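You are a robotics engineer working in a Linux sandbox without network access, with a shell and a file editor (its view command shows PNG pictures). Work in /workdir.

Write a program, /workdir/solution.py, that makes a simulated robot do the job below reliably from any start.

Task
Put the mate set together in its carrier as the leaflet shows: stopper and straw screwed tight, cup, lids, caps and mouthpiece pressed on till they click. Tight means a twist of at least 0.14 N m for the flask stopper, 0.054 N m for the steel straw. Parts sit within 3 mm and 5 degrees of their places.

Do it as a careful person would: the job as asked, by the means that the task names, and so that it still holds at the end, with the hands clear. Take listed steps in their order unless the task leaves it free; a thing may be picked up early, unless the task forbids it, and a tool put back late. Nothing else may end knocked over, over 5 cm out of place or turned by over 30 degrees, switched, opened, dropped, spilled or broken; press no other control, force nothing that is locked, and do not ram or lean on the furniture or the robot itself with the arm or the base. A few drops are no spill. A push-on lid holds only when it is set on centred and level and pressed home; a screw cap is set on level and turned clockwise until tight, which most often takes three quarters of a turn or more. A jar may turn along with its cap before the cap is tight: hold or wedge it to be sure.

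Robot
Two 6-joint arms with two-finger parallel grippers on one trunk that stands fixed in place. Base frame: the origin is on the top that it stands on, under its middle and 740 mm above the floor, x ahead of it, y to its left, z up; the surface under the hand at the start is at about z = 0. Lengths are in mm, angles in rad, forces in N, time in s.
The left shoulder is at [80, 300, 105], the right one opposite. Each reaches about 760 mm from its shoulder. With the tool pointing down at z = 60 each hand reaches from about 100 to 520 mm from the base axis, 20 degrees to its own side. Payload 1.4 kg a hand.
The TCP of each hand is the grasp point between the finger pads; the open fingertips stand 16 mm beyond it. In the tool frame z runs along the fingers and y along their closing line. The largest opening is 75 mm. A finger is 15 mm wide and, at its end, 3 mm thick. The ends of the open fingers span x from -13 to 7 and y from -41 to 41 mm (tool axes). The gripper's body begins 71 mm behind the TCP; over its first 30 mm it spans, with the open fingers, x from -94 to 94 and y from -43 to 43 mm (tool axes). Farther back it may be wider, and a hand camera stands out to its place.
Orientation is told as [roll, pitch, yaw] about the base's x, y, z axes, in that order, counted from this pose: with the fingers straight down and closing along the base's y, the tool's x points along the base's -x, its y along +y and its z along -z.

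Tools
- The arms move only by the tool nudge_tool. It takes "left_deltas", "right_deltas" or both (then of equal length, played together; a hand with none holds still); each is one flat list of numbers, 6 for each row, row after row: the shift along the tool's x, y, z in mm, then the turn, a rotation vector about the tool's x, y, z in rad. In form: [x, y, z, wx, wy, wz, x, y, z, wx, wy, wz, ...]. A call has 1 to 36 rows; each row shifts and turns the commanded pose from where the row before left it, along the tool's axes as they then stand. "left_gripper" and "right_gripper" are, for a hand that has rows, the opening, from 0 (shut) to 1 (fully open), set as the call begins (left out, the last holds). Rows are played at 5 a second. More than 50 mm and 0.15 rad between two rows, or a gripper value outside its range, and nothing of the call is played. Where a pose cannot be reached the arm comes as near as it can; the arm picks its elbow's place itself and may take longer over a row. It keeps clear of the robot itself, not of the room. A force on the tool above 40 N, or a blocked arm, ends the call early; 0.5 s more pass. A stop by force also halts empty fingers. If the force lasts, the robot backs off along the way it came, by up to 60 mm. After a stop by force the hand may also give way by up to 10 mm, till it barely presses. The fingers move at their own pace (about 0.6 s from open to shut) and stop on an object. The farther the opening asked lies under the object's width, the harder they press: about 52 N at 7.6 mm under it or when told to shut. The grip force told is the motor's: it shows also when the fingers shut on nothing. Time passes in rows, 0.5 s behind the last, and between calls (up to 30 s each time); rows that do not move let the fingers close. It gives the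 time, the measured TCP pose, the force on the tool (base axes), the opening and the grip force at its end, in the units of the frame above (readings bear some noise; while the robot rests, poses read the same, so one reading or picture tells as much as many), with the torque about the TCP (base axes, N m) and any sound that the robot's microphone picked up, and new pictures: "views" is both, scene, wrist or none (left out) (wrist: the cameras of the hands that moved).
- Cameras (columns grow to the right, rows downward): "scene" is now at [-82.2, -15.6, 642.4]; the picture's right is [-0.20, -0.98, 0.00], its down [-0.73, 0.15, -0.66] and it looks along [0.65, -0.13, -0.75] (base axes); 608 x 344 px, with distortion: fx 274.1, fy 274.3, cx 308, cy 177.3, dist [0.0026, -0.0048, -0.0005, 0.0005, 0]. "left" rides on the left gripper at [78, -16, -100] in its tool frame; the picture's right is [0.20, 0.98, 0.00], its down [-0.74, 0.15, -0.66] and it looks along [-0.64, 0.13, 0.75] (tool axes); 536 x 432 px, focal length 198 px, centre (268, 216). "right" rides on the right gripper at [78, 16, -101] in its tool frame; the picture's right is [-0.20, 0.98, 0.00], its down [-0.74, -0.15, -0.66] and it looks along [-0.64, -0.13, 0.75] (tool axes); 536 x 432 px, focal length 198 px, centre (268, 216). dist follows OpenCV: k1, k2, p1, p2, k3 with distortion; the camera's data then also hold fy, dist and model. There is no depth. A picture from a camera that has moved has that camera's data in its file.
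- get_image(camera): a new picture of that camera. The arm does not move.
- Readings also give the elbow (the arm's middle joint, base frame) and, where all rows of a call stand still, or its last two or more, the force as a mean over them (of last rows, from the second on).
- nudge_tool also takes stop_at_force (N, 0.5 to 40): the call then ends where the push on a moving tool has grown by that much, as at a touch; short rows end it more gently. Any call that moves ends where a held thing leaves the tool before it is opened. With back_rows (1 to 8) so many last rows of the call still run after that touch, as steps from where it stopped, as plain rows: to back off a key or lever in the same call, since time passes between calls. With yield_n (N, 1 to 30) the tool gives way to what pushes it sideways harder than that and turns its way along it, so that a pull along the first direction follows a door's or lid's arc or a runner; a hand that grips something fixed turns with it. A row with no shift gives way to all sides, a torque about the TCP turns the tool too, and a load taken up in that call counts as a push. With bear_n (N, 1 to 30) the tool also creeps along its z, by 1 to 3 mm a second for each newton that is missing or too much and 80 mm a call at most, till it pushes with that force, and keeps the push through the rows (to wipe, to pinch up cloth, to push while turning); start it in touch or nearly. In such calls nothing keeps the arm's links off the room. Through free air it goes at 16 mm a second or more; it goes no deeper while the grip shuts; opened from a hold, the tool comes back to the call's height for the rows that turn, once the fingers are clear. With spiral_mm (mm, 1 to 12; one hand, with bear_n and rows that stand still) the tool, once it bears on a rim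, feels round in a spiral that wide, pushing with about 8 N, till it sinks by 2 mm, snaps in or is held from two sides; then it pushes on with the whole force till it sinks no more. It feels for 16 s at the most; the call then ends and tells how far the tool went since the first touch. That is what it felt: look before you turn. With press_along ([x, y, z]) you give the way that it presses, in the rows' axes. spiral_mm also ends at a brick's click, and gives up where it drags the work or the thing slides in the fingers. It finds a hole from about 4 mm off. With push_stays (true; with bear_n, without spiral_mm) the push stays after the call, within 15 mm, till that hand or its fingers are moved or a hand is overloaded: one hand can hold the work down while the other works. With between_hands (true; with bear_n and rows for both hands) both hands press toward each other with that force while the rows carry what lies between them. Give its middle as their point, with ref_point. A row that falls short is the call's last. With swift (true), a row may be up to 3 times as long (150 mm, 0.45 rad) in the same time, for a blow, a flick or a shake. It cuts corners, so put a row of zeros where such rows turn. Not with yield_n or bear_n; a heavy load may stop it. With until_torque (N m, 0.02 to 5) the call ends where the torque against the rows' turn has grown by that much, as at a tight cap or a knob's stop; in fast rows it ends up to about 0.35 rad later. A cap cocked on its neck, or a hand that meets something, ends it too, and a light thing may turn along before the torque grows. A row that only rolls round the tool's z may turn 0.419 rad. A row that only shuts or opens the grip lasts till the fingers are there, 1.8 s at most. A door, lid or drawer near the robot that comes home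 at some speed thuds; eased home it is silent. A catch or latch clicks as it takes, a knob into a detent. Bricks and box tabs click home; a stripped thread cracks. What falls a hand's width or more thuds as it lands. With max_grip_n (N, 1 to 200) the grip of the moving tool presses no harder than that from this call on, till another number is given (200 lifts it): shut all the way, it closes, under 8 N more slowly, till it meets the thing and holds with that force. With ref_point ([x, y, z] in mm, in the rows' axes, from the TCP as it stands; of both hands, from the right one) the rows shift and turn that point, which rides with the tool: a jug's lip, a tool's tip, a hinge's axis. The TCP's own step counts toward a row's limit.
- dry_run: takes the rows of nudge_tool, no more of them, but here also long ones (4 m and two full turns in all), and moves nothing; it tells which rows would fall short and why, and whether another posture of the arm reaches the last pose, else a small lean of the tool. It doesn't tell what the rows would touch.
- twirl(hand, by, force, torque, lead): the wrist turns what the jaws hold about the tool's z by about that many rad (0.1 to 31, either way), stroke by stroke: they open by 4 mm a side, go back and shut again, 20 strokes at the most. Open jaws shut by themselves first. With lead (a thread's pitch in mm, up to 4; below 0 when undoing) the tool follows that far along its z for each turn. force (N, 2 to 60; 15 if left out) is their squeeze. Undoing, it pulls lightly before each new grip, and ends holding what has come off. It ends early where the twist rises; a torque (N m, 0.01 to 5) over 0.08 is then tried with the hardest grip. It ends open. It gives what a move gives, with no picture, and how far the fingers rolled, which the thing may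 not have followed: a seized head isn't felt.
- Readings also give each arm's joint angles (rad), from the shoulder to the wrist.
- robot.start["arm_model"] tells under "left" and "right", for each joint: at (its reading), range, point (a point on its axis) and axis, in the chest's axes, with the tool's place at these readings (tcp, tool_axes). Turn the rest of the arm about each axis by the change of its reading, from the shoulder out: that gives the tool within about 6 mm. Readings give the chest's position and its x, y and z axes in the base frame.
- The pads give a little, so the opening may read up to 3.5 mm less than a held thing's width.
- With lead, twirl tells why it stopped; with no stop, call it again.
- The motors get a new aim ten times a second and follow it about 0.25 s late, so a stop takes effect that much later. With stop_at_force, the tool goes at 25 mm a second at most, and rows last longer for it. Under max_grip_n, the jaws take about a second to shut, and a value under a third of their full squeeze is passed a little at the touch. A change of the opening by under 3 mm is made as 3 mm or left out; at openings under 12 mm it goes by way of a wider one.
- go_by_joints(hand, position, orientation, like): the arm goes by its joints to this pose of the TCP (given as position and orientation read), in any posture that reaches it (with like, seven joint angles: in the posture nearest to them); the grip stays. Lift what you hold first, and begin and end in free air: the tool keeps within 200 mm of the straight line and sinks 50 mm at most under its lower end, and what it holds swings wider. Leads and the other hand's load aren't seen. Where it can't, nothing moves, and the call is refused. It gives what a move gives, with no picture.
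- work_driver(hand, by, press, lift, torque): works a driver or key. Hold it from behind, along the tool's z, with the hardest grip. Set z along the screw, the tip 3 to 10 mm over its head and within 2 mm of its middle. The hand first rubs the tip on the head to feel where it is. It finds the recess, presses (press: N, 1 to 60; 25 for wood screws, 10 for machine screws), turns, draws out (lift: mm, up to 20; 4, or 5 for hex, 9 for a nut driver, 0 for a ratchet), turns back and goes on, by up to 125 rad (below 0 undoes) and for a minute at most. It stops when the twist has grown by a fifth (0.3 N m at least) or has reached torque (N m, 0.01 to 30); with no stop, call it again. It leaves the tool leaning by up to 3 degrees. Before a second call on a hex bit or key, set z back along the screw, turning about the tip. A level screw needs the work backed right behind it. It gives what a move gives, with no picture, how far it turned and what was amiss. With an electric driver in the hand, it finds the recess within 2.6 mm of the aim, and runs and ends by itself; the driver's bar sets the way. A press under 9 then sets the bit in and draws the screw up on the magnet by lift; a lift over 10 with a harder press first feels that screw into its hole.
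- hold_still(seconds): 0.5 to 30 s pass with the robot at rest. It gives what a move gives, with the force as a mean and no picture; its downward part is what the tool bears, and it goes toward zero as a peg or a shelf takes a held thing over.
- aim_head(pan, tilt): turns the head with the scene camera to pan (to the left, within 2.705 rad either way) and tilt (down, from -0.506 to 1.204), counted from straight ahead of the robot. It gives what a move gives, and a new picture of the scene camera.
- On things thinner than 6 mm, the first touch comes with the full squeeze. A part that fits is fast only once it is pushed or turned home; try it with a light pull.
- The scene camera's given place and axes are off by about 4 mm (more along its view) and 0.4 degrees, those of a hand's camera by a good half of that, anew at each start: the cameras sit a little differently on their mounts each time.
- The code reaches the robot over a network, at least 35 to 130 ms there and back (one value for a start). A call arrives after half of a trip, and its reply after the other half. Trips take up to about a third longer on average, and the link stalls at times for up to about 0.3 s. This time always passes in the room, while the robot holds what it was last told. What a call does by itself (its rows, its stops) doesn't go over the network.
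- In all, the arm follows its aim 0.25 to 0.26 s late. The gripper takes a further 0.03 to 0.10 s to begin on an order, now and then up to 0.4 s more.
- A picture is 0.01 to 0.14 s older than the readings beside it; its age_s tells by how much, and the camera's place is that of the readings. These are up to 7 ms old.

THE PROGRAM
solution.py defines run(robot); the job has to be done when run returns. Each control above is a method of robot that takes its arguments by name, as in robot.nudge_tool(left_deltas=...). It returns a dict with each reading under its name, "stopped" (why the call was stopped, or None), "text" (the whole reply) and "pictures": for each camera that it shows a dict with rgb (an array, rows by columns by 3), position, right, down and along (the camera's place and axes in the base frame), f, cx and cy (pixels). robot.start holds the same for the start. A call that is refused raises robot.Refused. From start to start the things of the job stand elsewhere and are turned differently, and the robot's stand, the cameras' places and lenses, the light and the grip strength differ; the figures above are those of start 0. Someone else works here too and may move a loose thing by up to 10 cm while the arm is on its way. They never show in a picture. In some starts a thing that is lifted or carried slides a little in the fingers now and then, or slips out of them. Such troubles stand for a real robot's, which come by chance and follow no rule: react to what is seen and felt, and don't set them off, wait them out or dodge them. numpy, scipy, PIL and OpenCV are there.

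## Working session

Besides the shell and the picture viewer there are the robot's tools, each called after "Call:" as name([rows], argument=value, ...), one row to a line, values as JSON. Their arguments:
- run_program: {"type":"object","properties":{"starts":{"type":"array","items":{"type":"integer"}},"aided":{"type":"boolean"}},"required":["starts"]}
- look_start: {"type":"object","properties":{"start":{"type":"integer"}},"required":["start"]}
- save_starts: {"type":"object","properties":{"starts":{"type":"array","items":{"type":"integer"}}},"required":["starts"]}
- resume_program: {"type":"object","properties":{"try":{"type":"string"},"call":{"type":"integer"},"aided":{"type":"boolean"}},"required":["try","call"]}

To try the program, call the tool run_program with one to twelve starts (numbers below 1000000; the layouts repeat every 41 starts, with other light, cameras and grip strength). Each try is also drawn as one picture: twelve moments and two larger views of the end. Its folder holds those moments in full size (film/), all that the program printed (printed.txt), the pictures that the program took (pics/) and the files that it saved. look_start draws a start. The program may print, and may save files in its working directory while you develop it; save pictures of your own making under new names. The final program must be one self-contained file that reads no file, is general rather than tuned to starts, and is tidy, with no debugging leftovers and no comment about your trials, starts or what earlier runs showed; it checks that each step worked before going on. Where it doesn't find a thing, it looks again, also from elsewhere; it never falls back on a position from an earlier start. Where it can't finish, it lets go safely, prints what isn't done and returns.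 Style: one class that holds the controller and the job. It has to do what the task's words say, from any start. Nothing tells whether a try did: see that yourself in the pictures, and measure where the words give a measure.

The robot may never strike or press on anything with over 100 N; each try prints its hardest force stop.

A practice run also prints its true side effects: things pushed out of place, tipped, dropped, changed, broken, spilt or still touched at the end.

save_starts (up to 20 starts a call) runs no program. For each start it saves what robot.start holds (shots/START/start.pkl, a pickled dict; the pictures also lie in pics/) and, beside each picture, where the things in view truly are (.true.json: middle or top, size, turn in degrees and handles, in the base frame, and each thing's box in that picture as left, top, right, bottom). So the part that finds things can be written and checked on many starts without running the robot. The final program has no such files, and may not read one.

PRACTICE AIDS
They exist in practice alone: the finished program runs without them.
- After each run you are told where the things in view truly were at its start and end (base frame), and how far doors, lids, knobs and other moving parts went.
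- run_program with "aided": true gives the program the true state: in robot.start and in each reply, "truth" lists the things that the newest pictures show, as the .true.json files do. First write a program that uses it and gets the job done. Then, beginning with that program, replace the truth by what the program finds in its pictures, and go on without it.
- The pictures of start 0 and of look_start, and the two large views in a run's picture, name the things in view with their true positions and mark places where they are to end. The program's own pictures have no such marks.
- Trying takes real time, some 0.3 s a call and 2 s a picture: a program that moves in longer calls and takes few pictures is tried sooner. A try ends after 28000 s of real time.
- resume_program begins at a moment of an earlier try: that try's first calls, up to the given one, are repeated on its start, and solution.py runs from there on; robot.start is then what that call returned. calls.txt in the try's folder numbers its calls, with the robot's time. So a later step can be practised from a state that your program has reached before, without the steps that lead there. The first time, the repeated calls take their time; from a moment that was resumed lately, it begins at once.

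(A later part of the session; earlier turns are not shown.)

```bash
cd /workdir; cat src/10_geometry.py src/20_shapes.py
```

```text
"""Puts the mate set together in its carrier, in the order of the leaflet.

One Kalman filter holds the errors of both arms, of the three cameras and the places of all things.  It is fed by
fitting the known shapes of the things to the edges in the pictures.  Hand poses are (x, y, z, yaw, tilt) in the
corrected base frame; lengths are in mm and angles in rad.
"""
from types import SimpleNamespace

import cv2
import numpy as np
from scipy.spatial import ConvexHull
from scipy.spatial.transform import Rotation

DEG = np.pi / 180
UP = np.array([0.0, 0.0, 1.0])


# ---------------------------------------------------------------------------------------------------------- geometry

def unit(v):
    return v / (np.linalg.norm(v, axis=-1, keepdims=True) + 1e-12)


def spin(axis, angle):
    """Rotation matrices about the x (0), y (1) or z (2) axis."""
    i, j = (axis + 1) % 3, (axis + 2) % 3
    m = np.zeros(np.shape(angle) + (3, 3))
    m[..., axis, axis] = 1
    m[..., i, i] = m[..., j, j] = np.cos(angle)
    m[..., j, i] = np.sin(angle)
    m[..., i, j] = -m[..., j, i]
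    return m


def frame(position=(0, 0, 0), axes=None):
    """4 x 4 frames from positions and rotation matrices."""
    position = np.asarray(position, float)
    t = np.zeros(position.shape[:-1] + (4, 4))
    t[..., :3, :3] = np.eye(3) if axes is None else axes
    t[..., :3, 3] = position
    t[..., 3, 3] = 1
    return t


def standing(x, y, yaw=0.0):
    return frame([x, y, 0], spin(2, yaw))


def displaced(step):
    """The frames of shifts followed by rotation vectors."""
    return frame(step[..., :3], Rotation.from_rotvec(step[..., 3:]).as_matrix())


def rotation_vector(axes):
    return Rotation.from_matrix(axes).as_rotvec()


def to_world(t, points):
    return np.asarray(points, float) @ t[:3, :3].T + t[:3, 3]


def to_local(t, points):
    return (np.asarray(points, float) - t[:3, 3]) @ t[:3, :3]


def heading(t):
    return np.arctan2(t[1, 0], t[0, 0])


def wrapped(angle, period=2 * np.pi):
    return (angle + period / 2) % period - period / 2


def squared_up(axes):
    u, _, v = np.linalg.svd(axes)
    return u @ v


def corners(low, high):
    return np.array([[x, y, z] for x in (low[0], high[0]) for y in (low[1], high[1]) for z in (low[2], high[2])], float)


# --------------------------------------------------------------------------------------------------------- the robot

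HANDS = {"left": 1, "right": -1}
OTHER = {"left": "right", "right": "left"}
FINGERS_DOWN = np.diag([-1.0, 1.0, -1.0])
UPPER_ARM, FOREARM, CRANK = 264.0, np.hypot(245, 60), np.arctan2(60, 245)
WRIST_LINK, TOOL_OFFSET = 74.0, np.array([44.0, 0.0, 166.3])
JOINT_LOW = np.array([-2.0, -1.536, 0.35, -1.536, -1.536, -2.059])
JOINT_HIGH = np.array([2.0, 2.059, 3.054, 1.536, 1.536, 2.059])
WIDEST = 75.0
MOUNTS = {hand: frame([78, -16 * side, -100.5], squared_up(np.array(
    [[0.202 * side, 0.979, 0], [-0.739, 0.152 * side, -0.657], [-0.643, 0.133 * side, 0.754]]).T))
    for hand, side in HANDS.items()}


def arm_base(hand):
    return np.array([60.0, 299.9 * HANDS[hand], 105.0])


def tool_frame(pose):
    """Tool frames of poses (x, y, z, yaw, tilt); the tilt swings the fingers from straight down toward the yaw."""
    pose = np.asarray(pose, float)
    return frame(pose[..., :3], spin(2, pose[..., 3]) @ spin(1, -pose[..., 4]) @ FINGERS_DOWN)


def pose_of(t):
    yaw = np.arctan2(-t[0, 1], t[1, 1])
    along = t[0, 2] * np.cos(yaw) + t[1, 2] * np.sin(yaw)
    return np.r_[t[:3, 3], yaw, np.arctan2(along, -t[2, 2])]


def link_frames(hand, q):
    """Frames of the upper arm, the forearm, the wrist and the tool at the joint angles q."""
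    swing = spin(2, q[..., 0])
    pitch = np.cumsum(q[..., 1:4], axis=-1)
    upper, fore, wrist = (swing @ spin(1, pitch[..., k]) for k in range(3))
    shoulder = arm_base(hand) + 20 * swing[..., 0]
    elbow = shoulder + UPPER_ARM * upper[..., 2]
    knuckle = elbow + fore @ [-60, 0, 245] + WRIST_LINK * wrist[..., 2]
    tool = wrist @ spin(0, q[..., 4]) @ spin(2, q[..., 5])
    return frame(shoulder, upper), frame(elbow, fore), frame(knuckle, wrist), frame(knuckle + tool @ TOOL_OFFSET, tool)


def joint_angles(hand, t):
    """Joint angles for tool frames; beyond the arm's reach the elbow comes out stretched past its limit."""
    knuckle = t[..., :3, 3] - t[..., :3, :3] @ TOOL_OFFSET - arm_base(hand)
    swing = np.arctan2(knuckle[..., 1], knuckle[..., 0])
    m = spin(2, -swing) @ t[..., :3, :3]
    pitch = np.arctan2(m[..., 0, 2], m[..., 2, 2]) % (2 * np.pi)
    out = np.hypot(knuckle[..., 0], knuckle[..., 1]) - 20 - WRIST_LINK * np.sin(pitch)
    up = knuckle[..., 2] - WRIST_LINK * np.cos(pitch)
    bend = np.arccos(np.clip((out ** 2 + up ** 2 - UPPER_ARM ** 2 - FOREARM ** 2) / (2 * UPPER_ARM * FOREARM), -1, 1))
    lift = np.arctan2(out, up) - np.arctan2(FOREARM * np.sin(bend), UPPER_ARM + FOREARM * np.cos(bend))
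    return np.stack([swing, lift, bend + CRANK, pitch - lift - bend - CRANK, -np.arcsin(np.clip(m[..., 1, 2], -1, 1)),
                     np.arctan2(m[..., 1, 0], m[..., 1, 1])], -1)


def gravity_loads(q):
    """The share of a typical load that each joint bears at the joint angles q."""
    pitch = np.cumsum(q[..., 1:4], axis=-1)
    wrist, elbow = np.sin(pitch[..., 2]), np.sin(pitch[..., 1] - CRANK)
    none = np.zeros_like(wrist)
    return np.stack([none, 1.6 * np.sin(pitch[..., 0]) + elbow + 0.2 * wrist - 1.5, elbow + 0.2 * wrist - 1,
                     wrist - 0.4, np.tanh(8 * np.sin(q[..., 4])), none], -1)


def chain_of_balls(start, end, radius, count):
    return np.c_[np.linspace(start, end, count), np.full(count, radius)]


ARM_BALLS = (
    chain_of_balls([0, 0, 70], [0, 0, UPPER_ARM], 42, 6),
    np.r_[chain_of_balls([-25, 0, -5], [-60, 0, 0], 44, 2), chain_of_balls([-60, 0, 45], [-60, 0, 245], 36, 7)],
    np.r_[chain_of_balls([-70, 0, 0], [0, 0, 0], 37, 3), chain_of_balls([-25, 0, -40], [0, 0, -40], 34, 2)])
FINGER_BALLS = np.array([
    [6, 1.5, 12, 2.5], [0, 1.5, 14, 2.5], [-8, 1.5, 9, 2.5], [6, 2, 3, 3], [-4, 2, 2, 3], [-16, 2, -1, 3],
    [5, 3, -6, 3.5], [-8, 2.5, -8, 3.5], [-21, 2.5, -10, 3.5], [4, 4, -15, 4.5], [-11, 4, -17, 4.5], [-27, 4, -19, 4.5],
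    [3, 6, -25, 6.5], [-13, 6, -27, 6.5], [-32, 6, -29, 6.5], [1, 9, -37, 9], [-18, 9, -39, 9], [-38, 9, -41, 9],
    [-1, 12, -54, 12.5], [-20, 12, -56, 12.5], [-38, 12, -58, 12.5], [-56, 12, -62, 12.5], [2, 17, -69, 9],
    [-70, 17, -70, 10]], float)
PALM_BALLS = np.array([[x, y, -78, 14] for x in (-4, -25, -46, -68) for y in (-38, -19, 0, 19, 38)]
                      + [[-44, 0, -108, 33], [-44, 0, -138, 33]], float)
FINGER_BLOCKS = (
    np.array([[9, 0, 13], [0, 0, 17], [-9, 0, 11], [-20, 0, -2], [9, 2, 13], [0, 3, 17], [9, 7.5, -13], [9, 0, -13],
              [-27, 4, -13], [-27, 0, -13]], float),
    np.array([[9, 7.5, -13], [9, 0, -13], [-27, 4, -13], [-27, 0, -13], [10, 24, -54], [10, 3, -56], [10, 24, -72],
              [10, 3, -72], [-68, 0, -72], [-68, 24, -72], [-46, 0, -37]], float))


def hand_blocks(hand, opening):
    """Convex blocks that make up the gripper, in the tool frame."""
    half = opening / 2
    fingers = [(block + [0, half, 0]) * [1, side, 1] for block in FINGER_BLOCKS for side in (1, -1)]
    palm = [corners([-78, -52, -88], [-10, 44, -65]), corners([-40, -24 - half, -77], [8, 36 - half, -64]),
            corners([-80, half - 36, -77], [-40, 24 + half, -64]), corners([-75, -36, -166], [-12, 32, -86])]
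    return fingers + [block * [1, -HANDS[hand], 1] for block in palm]


def hand_balls(hand, opening):
    """Balls (x, y, z, radius) that cover the gripper and its camera, in the tool frame."""
    finger = FINGER_BALLS + [0, opening / 2, 0, 0]
    lens = MOUNTS[hand][:3, 3] - 10 * MOUNTS[hand][:3, 2]
    return np.r_[finger, finger * [1, -1, 1, 1], PALM_BALLS, chain_of_balls([-10, 0, -132], lens, 9, 6), [np.r_[lens, 22]]]


def prism(x, y, top, radius=0.0, length=0.0, width=0.0, yaw=0.0, foot=-1000.0):
    """An upright obstacle whose plan is a rectangle of these half sides, grown by the radius."""
    return [x, y, np.cos(yaw), np.sin(yaw), length, width, radius, foot, top]


def prism_gaps(centres, radii, girths, prisms, enough):
    """Gaps, up to enough, between balls and the nearest prism; a girth sweeps a ball round a level circle."""
    points = centres.reshape(-1, 3)
    radii, girths = (np.broadcast_to(v, centres.shape[:-1]).ravel() for v in (radii, girths))
    gaps = np.full(len(points), enough, float)
    prisms = np.reshape(prisms, (-1, 9))
    reach = radii + girths + enough
    low, high = points.T - reach, points.T + reach
    span = np.hypot(prisms[:, 4], prisms[:, 5]) + prisms[:, 6]
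    first, last = np.c_[prisms[:, :2] - span[:, None], prisms[:, 7]], np.c_[prisms[:, :2] + span[:, None], prisms[:, 8]]
    for k in np.flatnonzero((first < high.max(1)).all(1) & (last > low.min(1)).all(1)):
        near = np.flatnonzero((low[2] < last[k, 2]) & (low[1] < last[k, 1]) & (high[1] > first[k, 1])
                              & (low[0] < last[k, 0]) & (high[0] > first[k, 0]))
        if len(near):
            x, y, cos, sin, length, width, rounding, foot, top = prisms[k]
            dx, dy, z = (points[near] - [x, y, 0]).T
            along, across = np.abs(dx * cos + dy * sin) - length, np.abs(dy * cos - dx * sin) - width
            level = np.hypot(np.maximum(along, 0), np.maximum(across, 0)) + np.minimum(np.maximum(along, across), 0)
            level, height = level - rounding - girths[near], np.maximum(z - top, foot - z)
            gap = np.hypot(np.maximum(level, 0), np.maximum(height, 0)) + np.minimum(np.maximum(level, height), 0)
            gaps[near] = np.minimum(gaps[near], gap - radii[near])
    return gaps.reshape(centres.shape[:-1])


BODY_BALLS = np.concatenate([chain_of_balls([0, 0, 10], [0, 0, 60], 56, 2), chain_of_balls([0, 0, 100], [0, 0, 520], 30, 16)]
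                            + [chain_of_balls([60, 300 * side, 20], [70, 300 * side, 125], 50, 4) for side in HANDS.values()])
PLAY = np.array([0.15, 0.15, 0.2, 0.2, 0.2, 0.15]) * DEG
FIXTURES = [prism(0, 0, 90, 56), prism(-5, 0, 700, 38)] + [
    obstacle for side in HANDS.values() for obstacle in (prism(60, 300 * side, 160, 58), prism(60, 300 * side, 20, 0, 38, 102))]

# -------------------------------------------------------------------------------------------------------- the things

STUFFS = ("any", "steel", "mirror", "white", "black", "red", "green", "yellow", "blue", "olive", "brass", "teak", "pine", "dim")


def edge_samples(points, tangents, normals, inward, stuffs, marked):
    """Rows of point, tangent, normal and way into each of the two faces, their stuffs, and whether the crease shows."""
    columns = [points, tangents, normals[0], inward[0], normals[1], inward[1], [STUFFS.index(s) for s in stuffs], [marked]]
    return np.concatenate([np.broadcast_to(c, (len(points), np.shape(c)[-1])) for c in columns], 1)


def ring_samples(before, at, after, stuffs, centre=(0, 0, 0)):
    """Samples of the circle at a corner (radius, height) of an outline that has the material on its left."""
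    angle = np.linspace(0, 2 * np.pi, int(14 + 0.9 * at[0]), endpoint=False) + at[1]
    out = np.c_[np.cos(angle), np.sin(angle), 0 * angle]
    first, second = unit(np.subtract(at, before)), unit(np.subtract(after, at))
    return edge_samples(centre + at[0] * out + at[1] * UP, np.cross(UP, out),
                        [way[1] * out - way[0] * UP for way in (first, second)],
                        [way[0] * out + way[1] * UP for way in (-first, second)],
                        stuffs, first @ second < 0.3 or stuffs[0] != stuffs[1])


def block_samples(points, stuff, pitch):
    """Samples of the edges of the convex hull of the points."""
    hull = ConvexHull(points)
    samples = []
    for face, (triangle, neighbours) in enumerate(zip(hull.simplices, hull.neighbors)):
        for k, other in enumerate(neighbours):
            normals = hull.equations[[face, other], :3]
            if other > face and normals[0] @ normals[1] < 0.98:
                a, b = points[np.delete(triangle, k)]
                count = int(np.linalg.norm(b - a) / pitch) + 1
                inward = unit(normals * (normals[0] @ normals[1]) - normals[::-1])
                samples.append(edge_samples(a + (b - a) * (np.arange(count)[:, None] + 0.5) / count, unit(b - a), normals,
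                                            inward, (stuff, stuff), normals[0] @ normals[1] < 0.3))
    return np.concatenate(samples)


def border_samples(path, normal, stuffs, pitch):
    """Samples of a path on a face with this normal that has the first stuff on its left, the second on its right."""
    samples = []
    for a, b in zip(np.array(path[:-1], float), np.array(path[1:], float)):
        count, left = int(np.linalg.norm(b - a) / pitch), unit(np.cross(normal, b - a))
        points = a + (b - a) * (np.arange(count)[:, None] + 1) / (count + 1)
        samples.append(edge_samples(points, unit(b - a), [normal, normal], [left, -left], stuffs, True))
    return np.concatenate(samples)


def patch_samples(t, length, width, stuffs, pitch):
    """Samples of a rectangle of these half sides in the plane of the frame t, with the first stuff inside."""
    path = to_world(t, [[x * length, y * width, 0] for x, y in ((1, 1), (-1, 1), (-1, -1), (1, -1), (1, 1))])
    return border_samples(path, t[:3, 2], stuffs, pitch)


def planes_of(points):
    return np.unique(ConvexHull(points).equations.round(6), axis=0)


def shape(outline=(), blocks=(), stuff="any", marks=(), pitch=9.0, prisms=None, probe=None):
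    """A thing made of a turned part, outlined by rows (radius, height, stuff from there on), and of convex blocks."""
    profile = np.array([row[:2] for row in outline], float).reshape(-1, 2)
    samples = list(marks) + [ring_samples(a[:2], b[:2], c[:2], (a[2], b[2]))
                             for a, b, c in zip(outline, outline[1:], outline[2:]) if b[2] != "any" or c[0] > 0]
    solids = [planes_of(block) for block in blocks]
    for block in blocks:
        rows = block_samples(block, stuff, pitch)
        for planes in solids:
            for face in (6, 12):
                probes = rows[:, :3] + 0.3 * rows[:, face:face + 3] + rows[:, face + 3:face + 6]
                rows = rows[(probes @ planes[:, :3].T + planes[:, 3]).max(1) > 0]
        samples.append(rows)
    edges = np.concatenate(samples)
    radius, height = np.hypot(edges[:, 0], edges[:, 1]).max(), edges[:, 2].max()
    return SimpleNamespace(profile=profile, stuffs=[row[2] for row in outline[:-1]], blocks=blocks, solids=solids, edges=edges,
                           radius=radius, height=height, probe=probe, prisms=prisms or [prism(0, 0, height, radius)])


def plate(planes, outline):
    """The corners of an upright plate at these x, with an outline of rows (half width, height)."""
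    return np.array([[x, side * y, z] for x in planes for side in (1, -1) for y, z in outline], float)


def tin(colour, radius, height, label, bore):
    return shape([(0, 0, "steel"), (radius, 0, "steel"), (radius, 5.5, colour), (radius, label[0], "white"),
                  (radius, label[1], colour), (radius, height - 6, "steel"), (radius, height - 1.2, "steel"),
                  (radius - 1, height - 0.2, "steel"), (bore + 0.7, height - 0.2, "steel"), (bore, height - 1.2, "mirror"),
                  (bore, height - 20, "any"), (0, height - 20)], probe=(colour, radius, 0, 20))


def lid(colour, radius, shoulder, spout):
    return shape([(0, 0, colour), (radius - 3.5, 0, colour), (radius - 3.5, 6, colour), (radius, 6, colour), (radius, 16.1, colour),
                  (shoulder, 28.1, colour), (spout, 28.1, colour), (spout, 39.2, colour), (spout - 1, 40.2, colour),
                  (spout - 2.1, 40.2, "any"), (spout - 2.1, 25, "any"), (0, 25)], probe=(colour, 0, 0, 16))


def cap(colour, radius):
    return shape([(0, 0, colour), (radius, 0, colour), (radius, 15.3, colour), (radius - 1.5, 16.8, colour), (0, 16.8)],
                 probe=(colour, 0, 0, 9))


def open_fingers(side):
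    """The outline of the open fingers as their own camera sees it."""
    lines = [([[-4.3, -36.6, 12.9], [-28.3, -37.5, -14.1], [-43.3, -38.1, -33.1]], -1),
             ([[7.7, -39.8, 9.9], [7.7, -43.9, -13.1], [8.7, -57.2, -48.1]], 1),
             ([[-4.3, 36.7, 12.9], [-28.3, 37.7, -14.1], [-43.3, 38.7, -33.1]], 1),
             ([[7.7, 40.1, 9.9], [7.7, 44.2, -13.1], [8.7, 57.8, -48.1]], -1)]
    marks = []
    for line, way in lines:
        line, inward = np.multiply(line, [1, -side, 1]), [0, -side * way, 0]
        marks += [edge_samples(np.linspace(a, b, 12)[1:-1], unit(b - a), [[1, 0, 0], [-1, 0, 0]], [inward] * 2, ["steel"] * 2, False)
                  for a, b in zip(line, line[1:])]
    return shape(marks=marks)


DECK, SLOT = 36.1, 146.5
POCKETS = {"flask": (-124.8, 30.1), "yerba tin": (-46.4, 28.0), "sugar tin": (24.1, 23.1), "mate cup": (92.6, 25.7)}
YAWS = {"carrier": (0, 2 * np.pi), "holder": (0, 2 * np.pi), "leaflet": (-2.1, -1.0), "filter": (0, np.pi)}
SHEET = frame([0, -94.5, 1], spin(0, 63.2 * DEG))
SHAPES = {
    "carrier": shape(
        blocks=[corners([-171, -47.8, 0], [171, 47.8, DECK])]
        + [plate((171 * end, 182 * end), [(47.8, 0), (47.8, 59), (36, 73)]) for end in (1, -1)],
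        marks=[ring_samples((r + 1, DECK), (r, DECK), (r, 0), ("teak", "any"), (x, 0, 0)) for x, r in POCKETS.values()]
        + [patch_samples(frame([SLOT, 0, DECK]), 5.4, 12.4, ("any", "teak"), 3.5)],
        stuff="teak", pitch=11, probe=("teak", 0, 0, 25),
        prisms=[prism(0, 0, DECK, 0, 182, 48), prism(176.5, 0, 74, 0, 5.5, 48), prism(-176.5, 0, 74, 0, 5.5, 48)]),
    "leaflet": shape(
        blocks=[to_world(SHEET, corners([-210, 0, -2], [210, 295, 0]))], stuff="white", pitch=30, probe=("teak", 101, -73, 44),
        marks=[patch_samples(SHEET @ frame([101, 48, 0]), 92, 24, ("teak", "white"), 9)],
        prisms=[prism(0, 0.25 * z, z + 30, 0, 210, 97 - 0.25 * z) for z in range(0, 260, 30)]),
    "holder": shape(
        blocks=[corners([-29.8, -74.4, 0], [29.8, 74.4, 29.6])], stuff="pine", probe=("pine", 0, 0, 22),
        marks=[patch_samples(frame([0, 49.8, 29.6]), 5.8, 12.8, ("black", "pine"), 3)], prisms=[prism(0, 0, 30, 0, 30, 75)]),
    "flask": shape(
        [(0, 0, "steel"), (28.8, 0, "steel"), (28.8, 13.9, "red"), (28.8, 149.6, "steel"), (28.8, 155.8, "steel"),
         (22.4, 155.8, "steel"), (22.4, 182.8, "steel"), (20.4, 184.7, "steel"), (17, 184.7, "mirror"), (17, 150, "any"), (0, 150)],
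        probe=("red", 29, 0, 70)),
    "yerba tin": tin("green", 27, 99.5, (44, 76), 24),
    "sugar tin": tin("yellow", 22, 77.6, (34.6, 58.5), 19.6),
    "mate cup": shape(
        [(0, 0, "olive"), (23.7, 0, "olive"), (23.8, 24, "olive"), (26.9, 36, "olive"), (28.3, 48, "olive"), (28.2, 60, "olive"),
         (26.2, 75.4, "steel"), (26.5, 85.4, "steel"), (24.5, 87.4, "steel"), (21.3, 87.4, "mirror"), (21.3, 30, "any"), (0, 30)],
        probe=("olive", 27, 0, 45)),
    "green lid": lid("green", 26.9, 14.6, 9.45),
    "yellow lid": lid("yellow", 22, 12.1, 6.95),
    "stopper": shape(
        [(0, 0, "black"), (15.3, 0, "black"), (15.3, 13, "black"), (18.7, 13, "black"), (18.7, 26.5, "black"), (17.5, 30, "black"),
         (7.9, 30, "red"), (7.9, 30.6, "red"), (0, 30.6)], probe=("red", 0, 0, 30)),
    "green cap": cap("green", 13.35),
    "yellow cap": cap("yellow", 11),
    "steel cup": shape([(0, 0, "black"), (29, 0, "black"), (29, 3.8, "steel"), (29, 48.2, "steel"), (26, 52.6, "mirror"), (0, 52.6)],
                       probe=("dim", 0, 0, 45)),
    "filter": shape(
        [(0, 38, "steel"), (6.95, 38, "steel"), (6.95, 50.8, "steel"), (6.1, 51.6, "steel"), (4.05, 51.6, "black"), (4.05, 42, "any"), (0, 42)],
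        blocks=[np.r_[plate((-3.2, 3.2), [(7.7, 0), (11.3, 4.9), (11.3, 29.5), (6, 38)]),
                      plate((-4.2, 4.2), [(7.2, 1), (10.3, 5.2), (10.3, 29.2), (5.5, 37)])]],
        stuff="steel", pitch=4, probe=("dim", 0, 0, 48)),
    "straw": shape(
        [(0, 0, "steel"), (3.95, 0, "steel"), (3.95, 65.3, "brass"), (7.2, 68.8, "brass"), (7.2, 86.9, "brass"), (3.95, 89.9, "steel"),
         (3.95, 111.7, "brass"), (5.9, 111.7, "brass"), (5.9, 114.8, "brass"), (3.95, 114.8, "steel"), (3.95, 126.5, "steel"),
         (3, 127.5, "steel"), (0, 127.5)]),
    "mouthpiece": shape([(0, 0, "blue"), (6.75, 0, "blue"), (6.75, 16.1, "blue"), (5, 24, "blue"), (1.8, 24, "any"), (1.8, 18, "any"), (0, 18)],
                        probe=("blue", 0, 0, 12)),
    **{hand: open_fingers(side) for hand, side in HANDS.items()}}


def contours(form, eye):
    """The edge samples of a shape that face an eye, given in the shape's frame, with its turned part's silhouette."""
    samples = [form.edges]
    out = unit(eye * [1, 1, 0])
    for (r0, z0), (r1, z1), stuff in zip(form.profile, form.profile[1:], form.stuffs):
        cosine = (r0 + (eye[2] - z0) * (r1 - r0) / max(z1 - z0, 1e-6)) / max(np.hypot(*eye[:2]), 1e-6)
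        count = int((z1 - z0) / (2.2 + form.height / 40) + 0.5)
        if count > 0 and abs(cosine) < 0.97:
            for side in (1, -1):
                radial = cosine * out + side * np.sqrt(1 - cosine ** 2) * np.cross(UP, out)
                line = (r1 - r0) * radial + (z1 - z0) * UP
                normal = unit((z1 - z0) * radial - (r1 - r0) * UP)
                points = r0 * radial + z0 * UP + line * (np.arange(count)[:, None] + 0.5) / count
                samples.append(edge_samples(points, unit(line), [normal + 0.2 * unit(eye - points), normal - 0.2 * unit(eye - points)],
                                            [-normal, -normal], (stuff, stuff), False))
    samples = np.concatenate(samples)
    sight = unit(eye - samples[:, :3])
    facing = np.c_[np.sum(samples[:, 6:9] * sight, 1), np.sum(samples[:, 12:15] * sight, 1)] > 0.02
    samples[:, 18:20] *= facing
    return samples[(facing[:, 0] != facing[:, 1]) | (facing.all(1) & (samples[:, 20] > 0))]


def behind_planes(planes, eye, points):
    """Whether the lines from the eye to the points pass through a convex block."""
    start = planes[:, :3] @ eye + planes[:, 3]
    rate = (points - eye) @ planes[:, :3].T + 1e-9
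    share = -start / rate
    return np.where(rate < 0, share, 0).max(1).clip(0) < np.where(rate > 0, share, 1).min(1).clip(None, 1)


def behind_shape(form, eye, points):
    """Whether a shape hides the points from the eye; all in the shape's frame."""
    hidden = np.zeros(len(points), bool)
    for planes in form.solids:
        hidden |= behind_planes(planes, eye, points)
    if len(form.profile):
        (r0, z0), (r1, z1) = form.profile[:-1].T, form.profile[1:].T
        rise = np.where(z1 == z0, 1e-3, z1 - z0)
        ray = (points - eye)[:, :, None]
        radius, growth = r0 + (eye[2] - z0) * (r1 - r0) / rise, ray[:, 2] * (r1 - r0) / rise
        a = ray[:, 0] ** 2 + ray[:, 1] ** 2 - growth ** 2 + 1e-9
        b = ray[:, 0] * eye[0] + ray[:, 1] * eye[1] - radius * growth
        root = b ** 2 - a * (eye[0] ** 2 + eye[1] ** 2 - radius ** 2)
        for sign in (1, -1):
            share = (sign * np.sqrt(np.abs(root)) - b) / a
            part = (eye[2] + share * ray[:, 2] - z0) / rise
            hidden |= ((root > 0) & (share > 0) & (share < 1) & (part >= 0) & (part <= 1)).any(1)
    return hidden
```

```bash
cd /workdir; cat src/25_pictures.py src/30_state.py
```

```text
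# ---------------------------------------------------------------------------------------------------------- pictures

GAMMA = 2.2


def ramp(value, start, end):
    return np.clip((value - start) / (end - start), 0, 1)


def stuff_odds(image):
    """For each stuff, how well each pixel's colour suits it; the table serves to balance the white."""
    image = image + 6
    light = image.sum(-1)
    pale = image[::3, ::3][light[::3, ::3] > np.median(light)]
    white = np.median(pale / pale.sum(-1, keepdims=True), 0) * np.median(pale.sum(-1)) / [1.05, 1, 0.91]
    hue, depth, value = cv2.split(cv2.cvtColor((image / white).astype(np.float32), cv2.COLOR_RGB2HSV))
    hue = (hue + 30) % 360 - 30

    def tint(low, high, soft):
        return ramp(hue, low - soft, low) * ramp(hue, high + soft, high)

    table = cv2.medianBlur((100 * value).clip(0, 255).astype(np.uint8), 61) / 100 + 0.01
    odds = {"dim": ramp(value / table, 0.95, 0.6),
            "white": ramp(depth, 0.45, 0.3) * ramp(value, 0.35, 0.5),
            "black": ramp(value, 0.55, 0.35) * ramp(depth * value, 0.2, 0.12),
            "red": tint(-5, 16, 4) * ramp(depth, 0.3, 0.5) * ramp(value, 0.2, 0.35),
            "green": tint(70, 130, 16) * ramp(depth, 0.12, 0.28),
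            "yellow": tint(36.5, 45, 3) * ramp(depth * value, 0.25, 0.42),
            "blue": tint(188, 210, 10) * ramp(depth, 0.1, 0.25) * ramp(value, 0.3, 0.45),
            "olive": tint(42, 55, 4) * ramp(depth, 0.22, 0.42) * ramp(value, 1.0, 0.8),
            "brass": tint(30, 46, 5) * ramp(depth, 0.35, 0.6),
            "teak": tint(10, 26, 4) * ramp(depth, 0.22, 0.42),
            "pine": tint(30, 35.5, 3) * ramp(depth * value, 0.22, 0.38)}
    return np.array([odds.get(stuff, np.ones_like(value)) for stuff in STUFFS], np.float32)


def edge_field(image):
    """The products of the picture's gradients, which saturate at a clear edge."""
    dx, dy = (cv2.Sobel(image, cv2.CV_32F, *order, scale=1 / 8) for order in ((1, 0), (0, 1)))
    field = np.dstack([(dx * dx).sum(-1), (dx * dy).sum(-1), (dy * dy).sum(-1)])
    return field / (field[..., :1] + field[..., 2:] + (3 + 0.012 * image.sum(-1, keepdims=True)) ** 2)


def new_view(camera, picture):
    """A picture made ready for fitting; its mount is the camera's told place."""
    image = cv2.GaussianBlur(picture["rgb"].astype(np.float32), (0, 0), 0.6)
    light = cv2.GaussianBlur((picture["rgb"].astype(np.float32) / 255) ** GAMMA, (0, 0), 0.6)
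    told = frame(picture["position"], squared_up(np.array([picture[key] for key in ("right", "down", "along")]).T))
    return SimpleNamespace(
        camera=camera, mount=told, image=image, light=light, odds=stuff_odds(image), field=edge_field(image),
        focal=np.array([picture["f"], picture.get("fy", picture["f"])]), centre=np.array([picture["cx"], picture["cy"]]) - 0.5,
        warp=picture.get("dist"), spread={}, size=np.array(image.shape[1::-1]))


def pixels(view, points):
    """Where points, given in the camera's frame, show in the picture."""
    flat = points[..., :2] / np.maximum(points[..., 2:], 1)
    if view.warp is not None:
        k1, k2, p1, p2 = view.warp[:4]
        squared = np.minimum(np.sum(flat ** 2, -1, keepdims=True), 3)
        flat = flat * (1 + squared * (k1 + k2 * squared) + 2 * flat @ [[p2], [p1]]) + squared * [p2, p1]
    return flat * view.focal + view.centre


def in_picture(view, points):
    at = pixels(view, points)
    return (points[..., 2] > 25) & (at > 4).all(-1) & (at < view.size - 5).all(-1)


def sampled(image, places):
    flat = places.reshape(-1, places.shape[-2], 2).astype(np.float32)
    values = [cv2.remap(image, flat[k:k + 30000], None, cv2.INTER_LINEAR, borderMode=cv2.BORDER_REPLICATE)
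              for k in range(0, len(flat), 30000)]
    return np.concatenate(values).reshape(places.shape[:-1] + image.shape[2:])


def traced(view, samples, t):
    """Edge samples of a thing at the frame t in the camera's frame, as they show in the picture.

    Gives their pixels, normals, pixel shifts per shift and turn of the thing, and the stuffs ahead and behind.
    """
    points = samples[:, :3]
    at = pixels(view, to_world(t, points))
    steps = [np.broadcast_to(axis, points.shape) for axis in np.eye(3)] + [np.cross(axis, points) for axis in np.eye(3)]
    rates = np.stack([(pixels(view, to_world(t, points + 0.001 * step)) - at) / 0.001 for step in steps], -1)
    normal = unit(np.einsum("nij,nj->ni", rates[..., :3], samples[:, 3:6]))[:, ::-1] * [1, -1]
    stuffs = np.zeros((len(points), 2), int)
    for face in (0, 1):
        behind = np.einsum("ni,nij,nj->n", normal, rates[..., :3], samples[:, 9 + 6 * face:12 + 6 * face]) < 0
        rows = np.arange(len(points)), behind.astype(int)
        stuffs[rows] = np.maximum(stuffs[rows], samples[:, 18 + face])
    return SimpleNamespace(at=at, normal=normal, rates=rates, stuffs=stuffs)


def suiting(odds, trace, places, inset):
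    """How well the colours on both sides of edges at these places suit the trace, and how much they set them off."""
    suits, sets_off = np.ones(places.shape[:-1], np.float32), np.zeros(places.shape[:-1], np.float32)
    for side, sign in enumerate((1, -1)):
        for stuff in np.unique(trace.stuffs[:, side]):
            if stuff > STUFFS.index("mirror"):
                rows = trace.stuffs[:, side] == stuff
                inside, outside = (sampled(odds[stuff], places[..., rows, :] + way * inset * trace.normal[rows]) for way in (sign, -sign))
                suits[..., rows] *= 0.15 + 0.85 * inside
                sets_off[..., rows] += (inside - outside) * (trace.stuffs[rows, 1 - side] != stuff)
    return suits, sets_off


def blurred(view, trace, blur):
    """The edge field and the odds of the trace's stuffs, spread so that a rough place still scores."""
    blur = 1.35 ** round(np.log(blur) / np.log(1.35))
    if view.spread.get("blur") != blur:
        view.spread = {"blur": blur, "field": cv2.GaussianBlur(view.field, (0, 0), blur) * (1 + blur / 4)}
    for stuff in set(trace.stuffs.ravel()) - set(view.spread):
        view.spread[stuff] = cv2.GaussianBlur(view.odds[stuff], (0, 0), 0.6 * blur)
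    return view.spread["field"], view.spread


def edge_scores(field, odds, trace, places, inset):
    """How well the picture bears out each edge of a trace at these places."""
    x, y = trace.normal.T
    across = np.c_[x * x - 0.7 * y * y, 3.4 * x * y, y * y - 0.7 * x * x].astype(np.float32)
    suits, sets_off = suiting(odds, trace, places, inset)
    return np.einsum("...ni,ni->...n", sampled(field, places), across) * suits + 0.5 * sets_off


def rough_step(view, trace, spread, rng):
    """The shift and turn, likely under the covariance spread, that best lays a trace on the picture's edges."""
    values, vectors = np.linalg.eigh(spread)
    root = vectors * np.sqrt(np.maximum(values, 0))
    _, reach, axes = np.linalg.svd(np.einsum("ni,nij->nj", trace.normal, trace.rates) @ root, full_matrices=False)
    root, reach = root @ axes.T, reach / np.sqrt(len(trace.at)) + 1e-6
    blur, weight = max(reach[0] / 4, 1.0), 3 * min(len(trace.at), 40) ** 0.7
    tries = np.r_[np.zeros((1, 6)), 1.3 * rng.normal(size=(int(min(150 * reach[0], 1500)), 6))]
    for _ in range(int(np.log(blur) / np.log(1.35)) + 4):
        places = trace.at + np.einsum("nij,kj->kni", trace.rates, tries @ root.T)
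        score = weight * edge_scores(*blurred(view, trace, blur), trace, places, 0.8 + blur).mean(1) - 0.5 * (tries ** 2).sum(1)
        best = tries[np.argsort(-score)[:12]]
        tries = np.r_[best, np.repeat(best, 20, 0) + rng.normal(size=(240, 6)) * np.minimum(0.7 * blur / reach, 0.6)]
        blur = max(blur / 1.35, 0.8)
    return root @ best[0]


def nearest_edges(view, trace, reach):
    """Offsets along the normals to the best edges near a trace, and how far each can be trusted."""
    offsets = np.arange(-reach - 1, reach + 1.1, 0.5)
    places = trace.at + offsets[:, None, None] * trace.normal
    along = trace.normal[:, ::-1] * [1, -1]
    light = sum(sampled(view.light, places + k * along) for k in (-1, 0, 1)) / 3
    colours = 255 * light ** (1 / GAMMA)
    slope = np.linalg.norm(colours[2:] - colours[:-2], axis=-1)
    clear = slope ** 2 / (slope ** 2 + (3 + 0.012 * colours[1:-1].sum(-1)) ** 2)
    slope = np.linalg.norm(light[2:] - light[:-2], axis=-1) * 255
    suits, sets_off = suiting(view.odds, trace, places[2:-2], 1.5)
    before, peak, after = slope[:-2], slope[1:-1], slope[2:]
    trust = (peak >= before) & (peak > after)
    trust = trust * clear[1:-1] * suits * np.sqrt(peak / (slope.max(0) + 1e-6))
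    pick = np.argmax(trust * (1 + sets_off) * np.exp(-0.5 * (offsets[2:-2, None] / reach) ** 2), 0), np.arange(len(trace.at))
    bend = np.minimum(before - 2 * peak + after, -1e-6)[pick]
    return offsets[2:-2][pick[0]] + 0.25 * np.clip((before - after)[pick] / bend, -1, 1), trust[pick]


def behind_balls(centres, radii, eye, points):
    rays, centres = points - eye, centres - eye
    length = np.linalg.norm(rays, axis=1, keepdims=True)
    ahead = (rays / length) @ centres.T
    nearest = np.clip(ahead, 0, length)
    return (np.sum(centres ** 2, 1) - 2 * nearest * ahead + nearest ** 2 < radii ** 2).any(1)

class Setback(Exception):
    """A step did not work out."""


class MateSetJob:
    """The controller and the job."""

    def __init__(self, robot):
        self.robot = robot
        self.rng = np.random.default_rng(0)
        self.mean, self.cov, self.slots = np.zeros(0), np.zeros((0, 0)), {}
        self.things = {}
        self.joints, self.opening, self.aim, self.mounts = {}, {}, {}, {}
        for hand in HANDS:
            self.add_unknowns((hand, "offset"), np.array([1.3, 1.2, 1.5, 2.0, 1.0, 2.5]) * DEG)
            self.add_unknowns((hand, "sag"), np.array([0, 0.25, 0.5, 0.6, 0.2, 0]) * DEG)
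            self.add_unknowns((hand, "play"), PLAY)
            self.add_unknowns((hand, "base"), [7, 7, 7])
            self.add_unknowns((hand, "camera"), [1.7, 1.7, 2.9] + [0.18 * DEG] * 3)
        self.add_unknowns(("scene", "camera"), [4, 4, 7] + [0.45 * DEG] * 3)
        self.take_reading(robot.start)
        for hand in HANDS:
            self.aim[hand] = self.read_frame(hand)

    # ------------------------------------------------------------------------------------------------- the estimate

    def add_unknowns(self, key, spread):
        """Gives the filter unknowns with mean zero and this spread, in place of earlier ones under the same key."""
        if key not in self.slots:
            self.slots[key] = slice(len(self.mean), len(self.mean) + len(spread))
            self.mean, self.cov = np.pad(self.mean, (0, len(spread))), np.pad(self.cov, (0, len(spread)))
        slot = self.slots[key]
        self.mean[slot] = self.cov[slot, :] = self.cov[:, slot] = 0
        self.loosen(key, spread)

    def loosen(self, key, spread):
        slot = self.slots[key]
        self.cov[slot, slot] += np.diag(np.square(spread))

    def unknowns(self, key, state=None):
        return (self.mean if state is None else state)[..., self.slots[key]]

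    def put(self, name, t, spread, parent=None):
        """Records that a thing is at the frame t and moves with the parent, a hand or another thing."""
        self.things[name] = SimpleNamespace(parent=parent, local=np.linalg.inv(self.where(parent)) @ t)
        self.add_unknowns(name, spread)

    def where(self, name, state=None):
        """The true frame of a hand or a thing."""
        if name is None:
            return np.eye(4)
        if name in HANDS:
            q = self.joints[name]
            t = link_frames(name, q + self.joint_errors(name, q, state))[3]
            t[..., :3, 3] += self.unknowns((name, "base"), state)
            return t
        thing = self.things[name]
        return self.where(thing.parent, state) @ thing.local @ displaced(self.unknowns(name, state))

    def joint_errors(self, hand, q, state=None):
        offset, sag, play = (self.unknowns((hand, key), state) for key in ("offset", "sag", "play"))
        return offset + play + sag * gravity_loads(q)

    def true_joints(self, hand, t):
        return joint_angles(hand, frame(-self.unknowns((hand, "base"))) @ t)

    def command_for(self, hand, t):
        """The frames to command so that the tool truly comes to the frames t."""
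        q = self.true_joints(hand, t)
        return link_frames(hand, q - self.joint_errors(hand, q - self.joint_errors(hand, q)))[3]

    def held(self, hand):
        return next((name for name, thing in self.things.items() if thing.parent == hand), None)

    def read_frame(self, hand):
        axes = Rotation.from_euler("xyz", self.reading[hand + "_orientation"]).as_matrix() @ FINGERS_DOWN
        return frame(self.reading[hand + "_position"], axes)

    def take_reading(self, reply):
        """Takes in a reply; the play of a joint is forgotten as the joint moves."""
        self.reading = reply
        for hand in HANDS:
            q = joint_angles(hand, self.read_frame(hand))
            kept = np.exp(-np.abs(q - self.joints.get(hand, q)).max() / 0.25)
            slot = self.slots[hand, "play"]
            self.mean[slot] *= kept
            self.cov[slot, :] *= kept
            self.cov[:, slot] *= kept
            self.loosen((hand, "play"), PLAY * np.sqrt(1 - kept ** 2))
            self.joints[hand], self.opening[hand] = q, reply[hand + "_opening"]
        return reply
```

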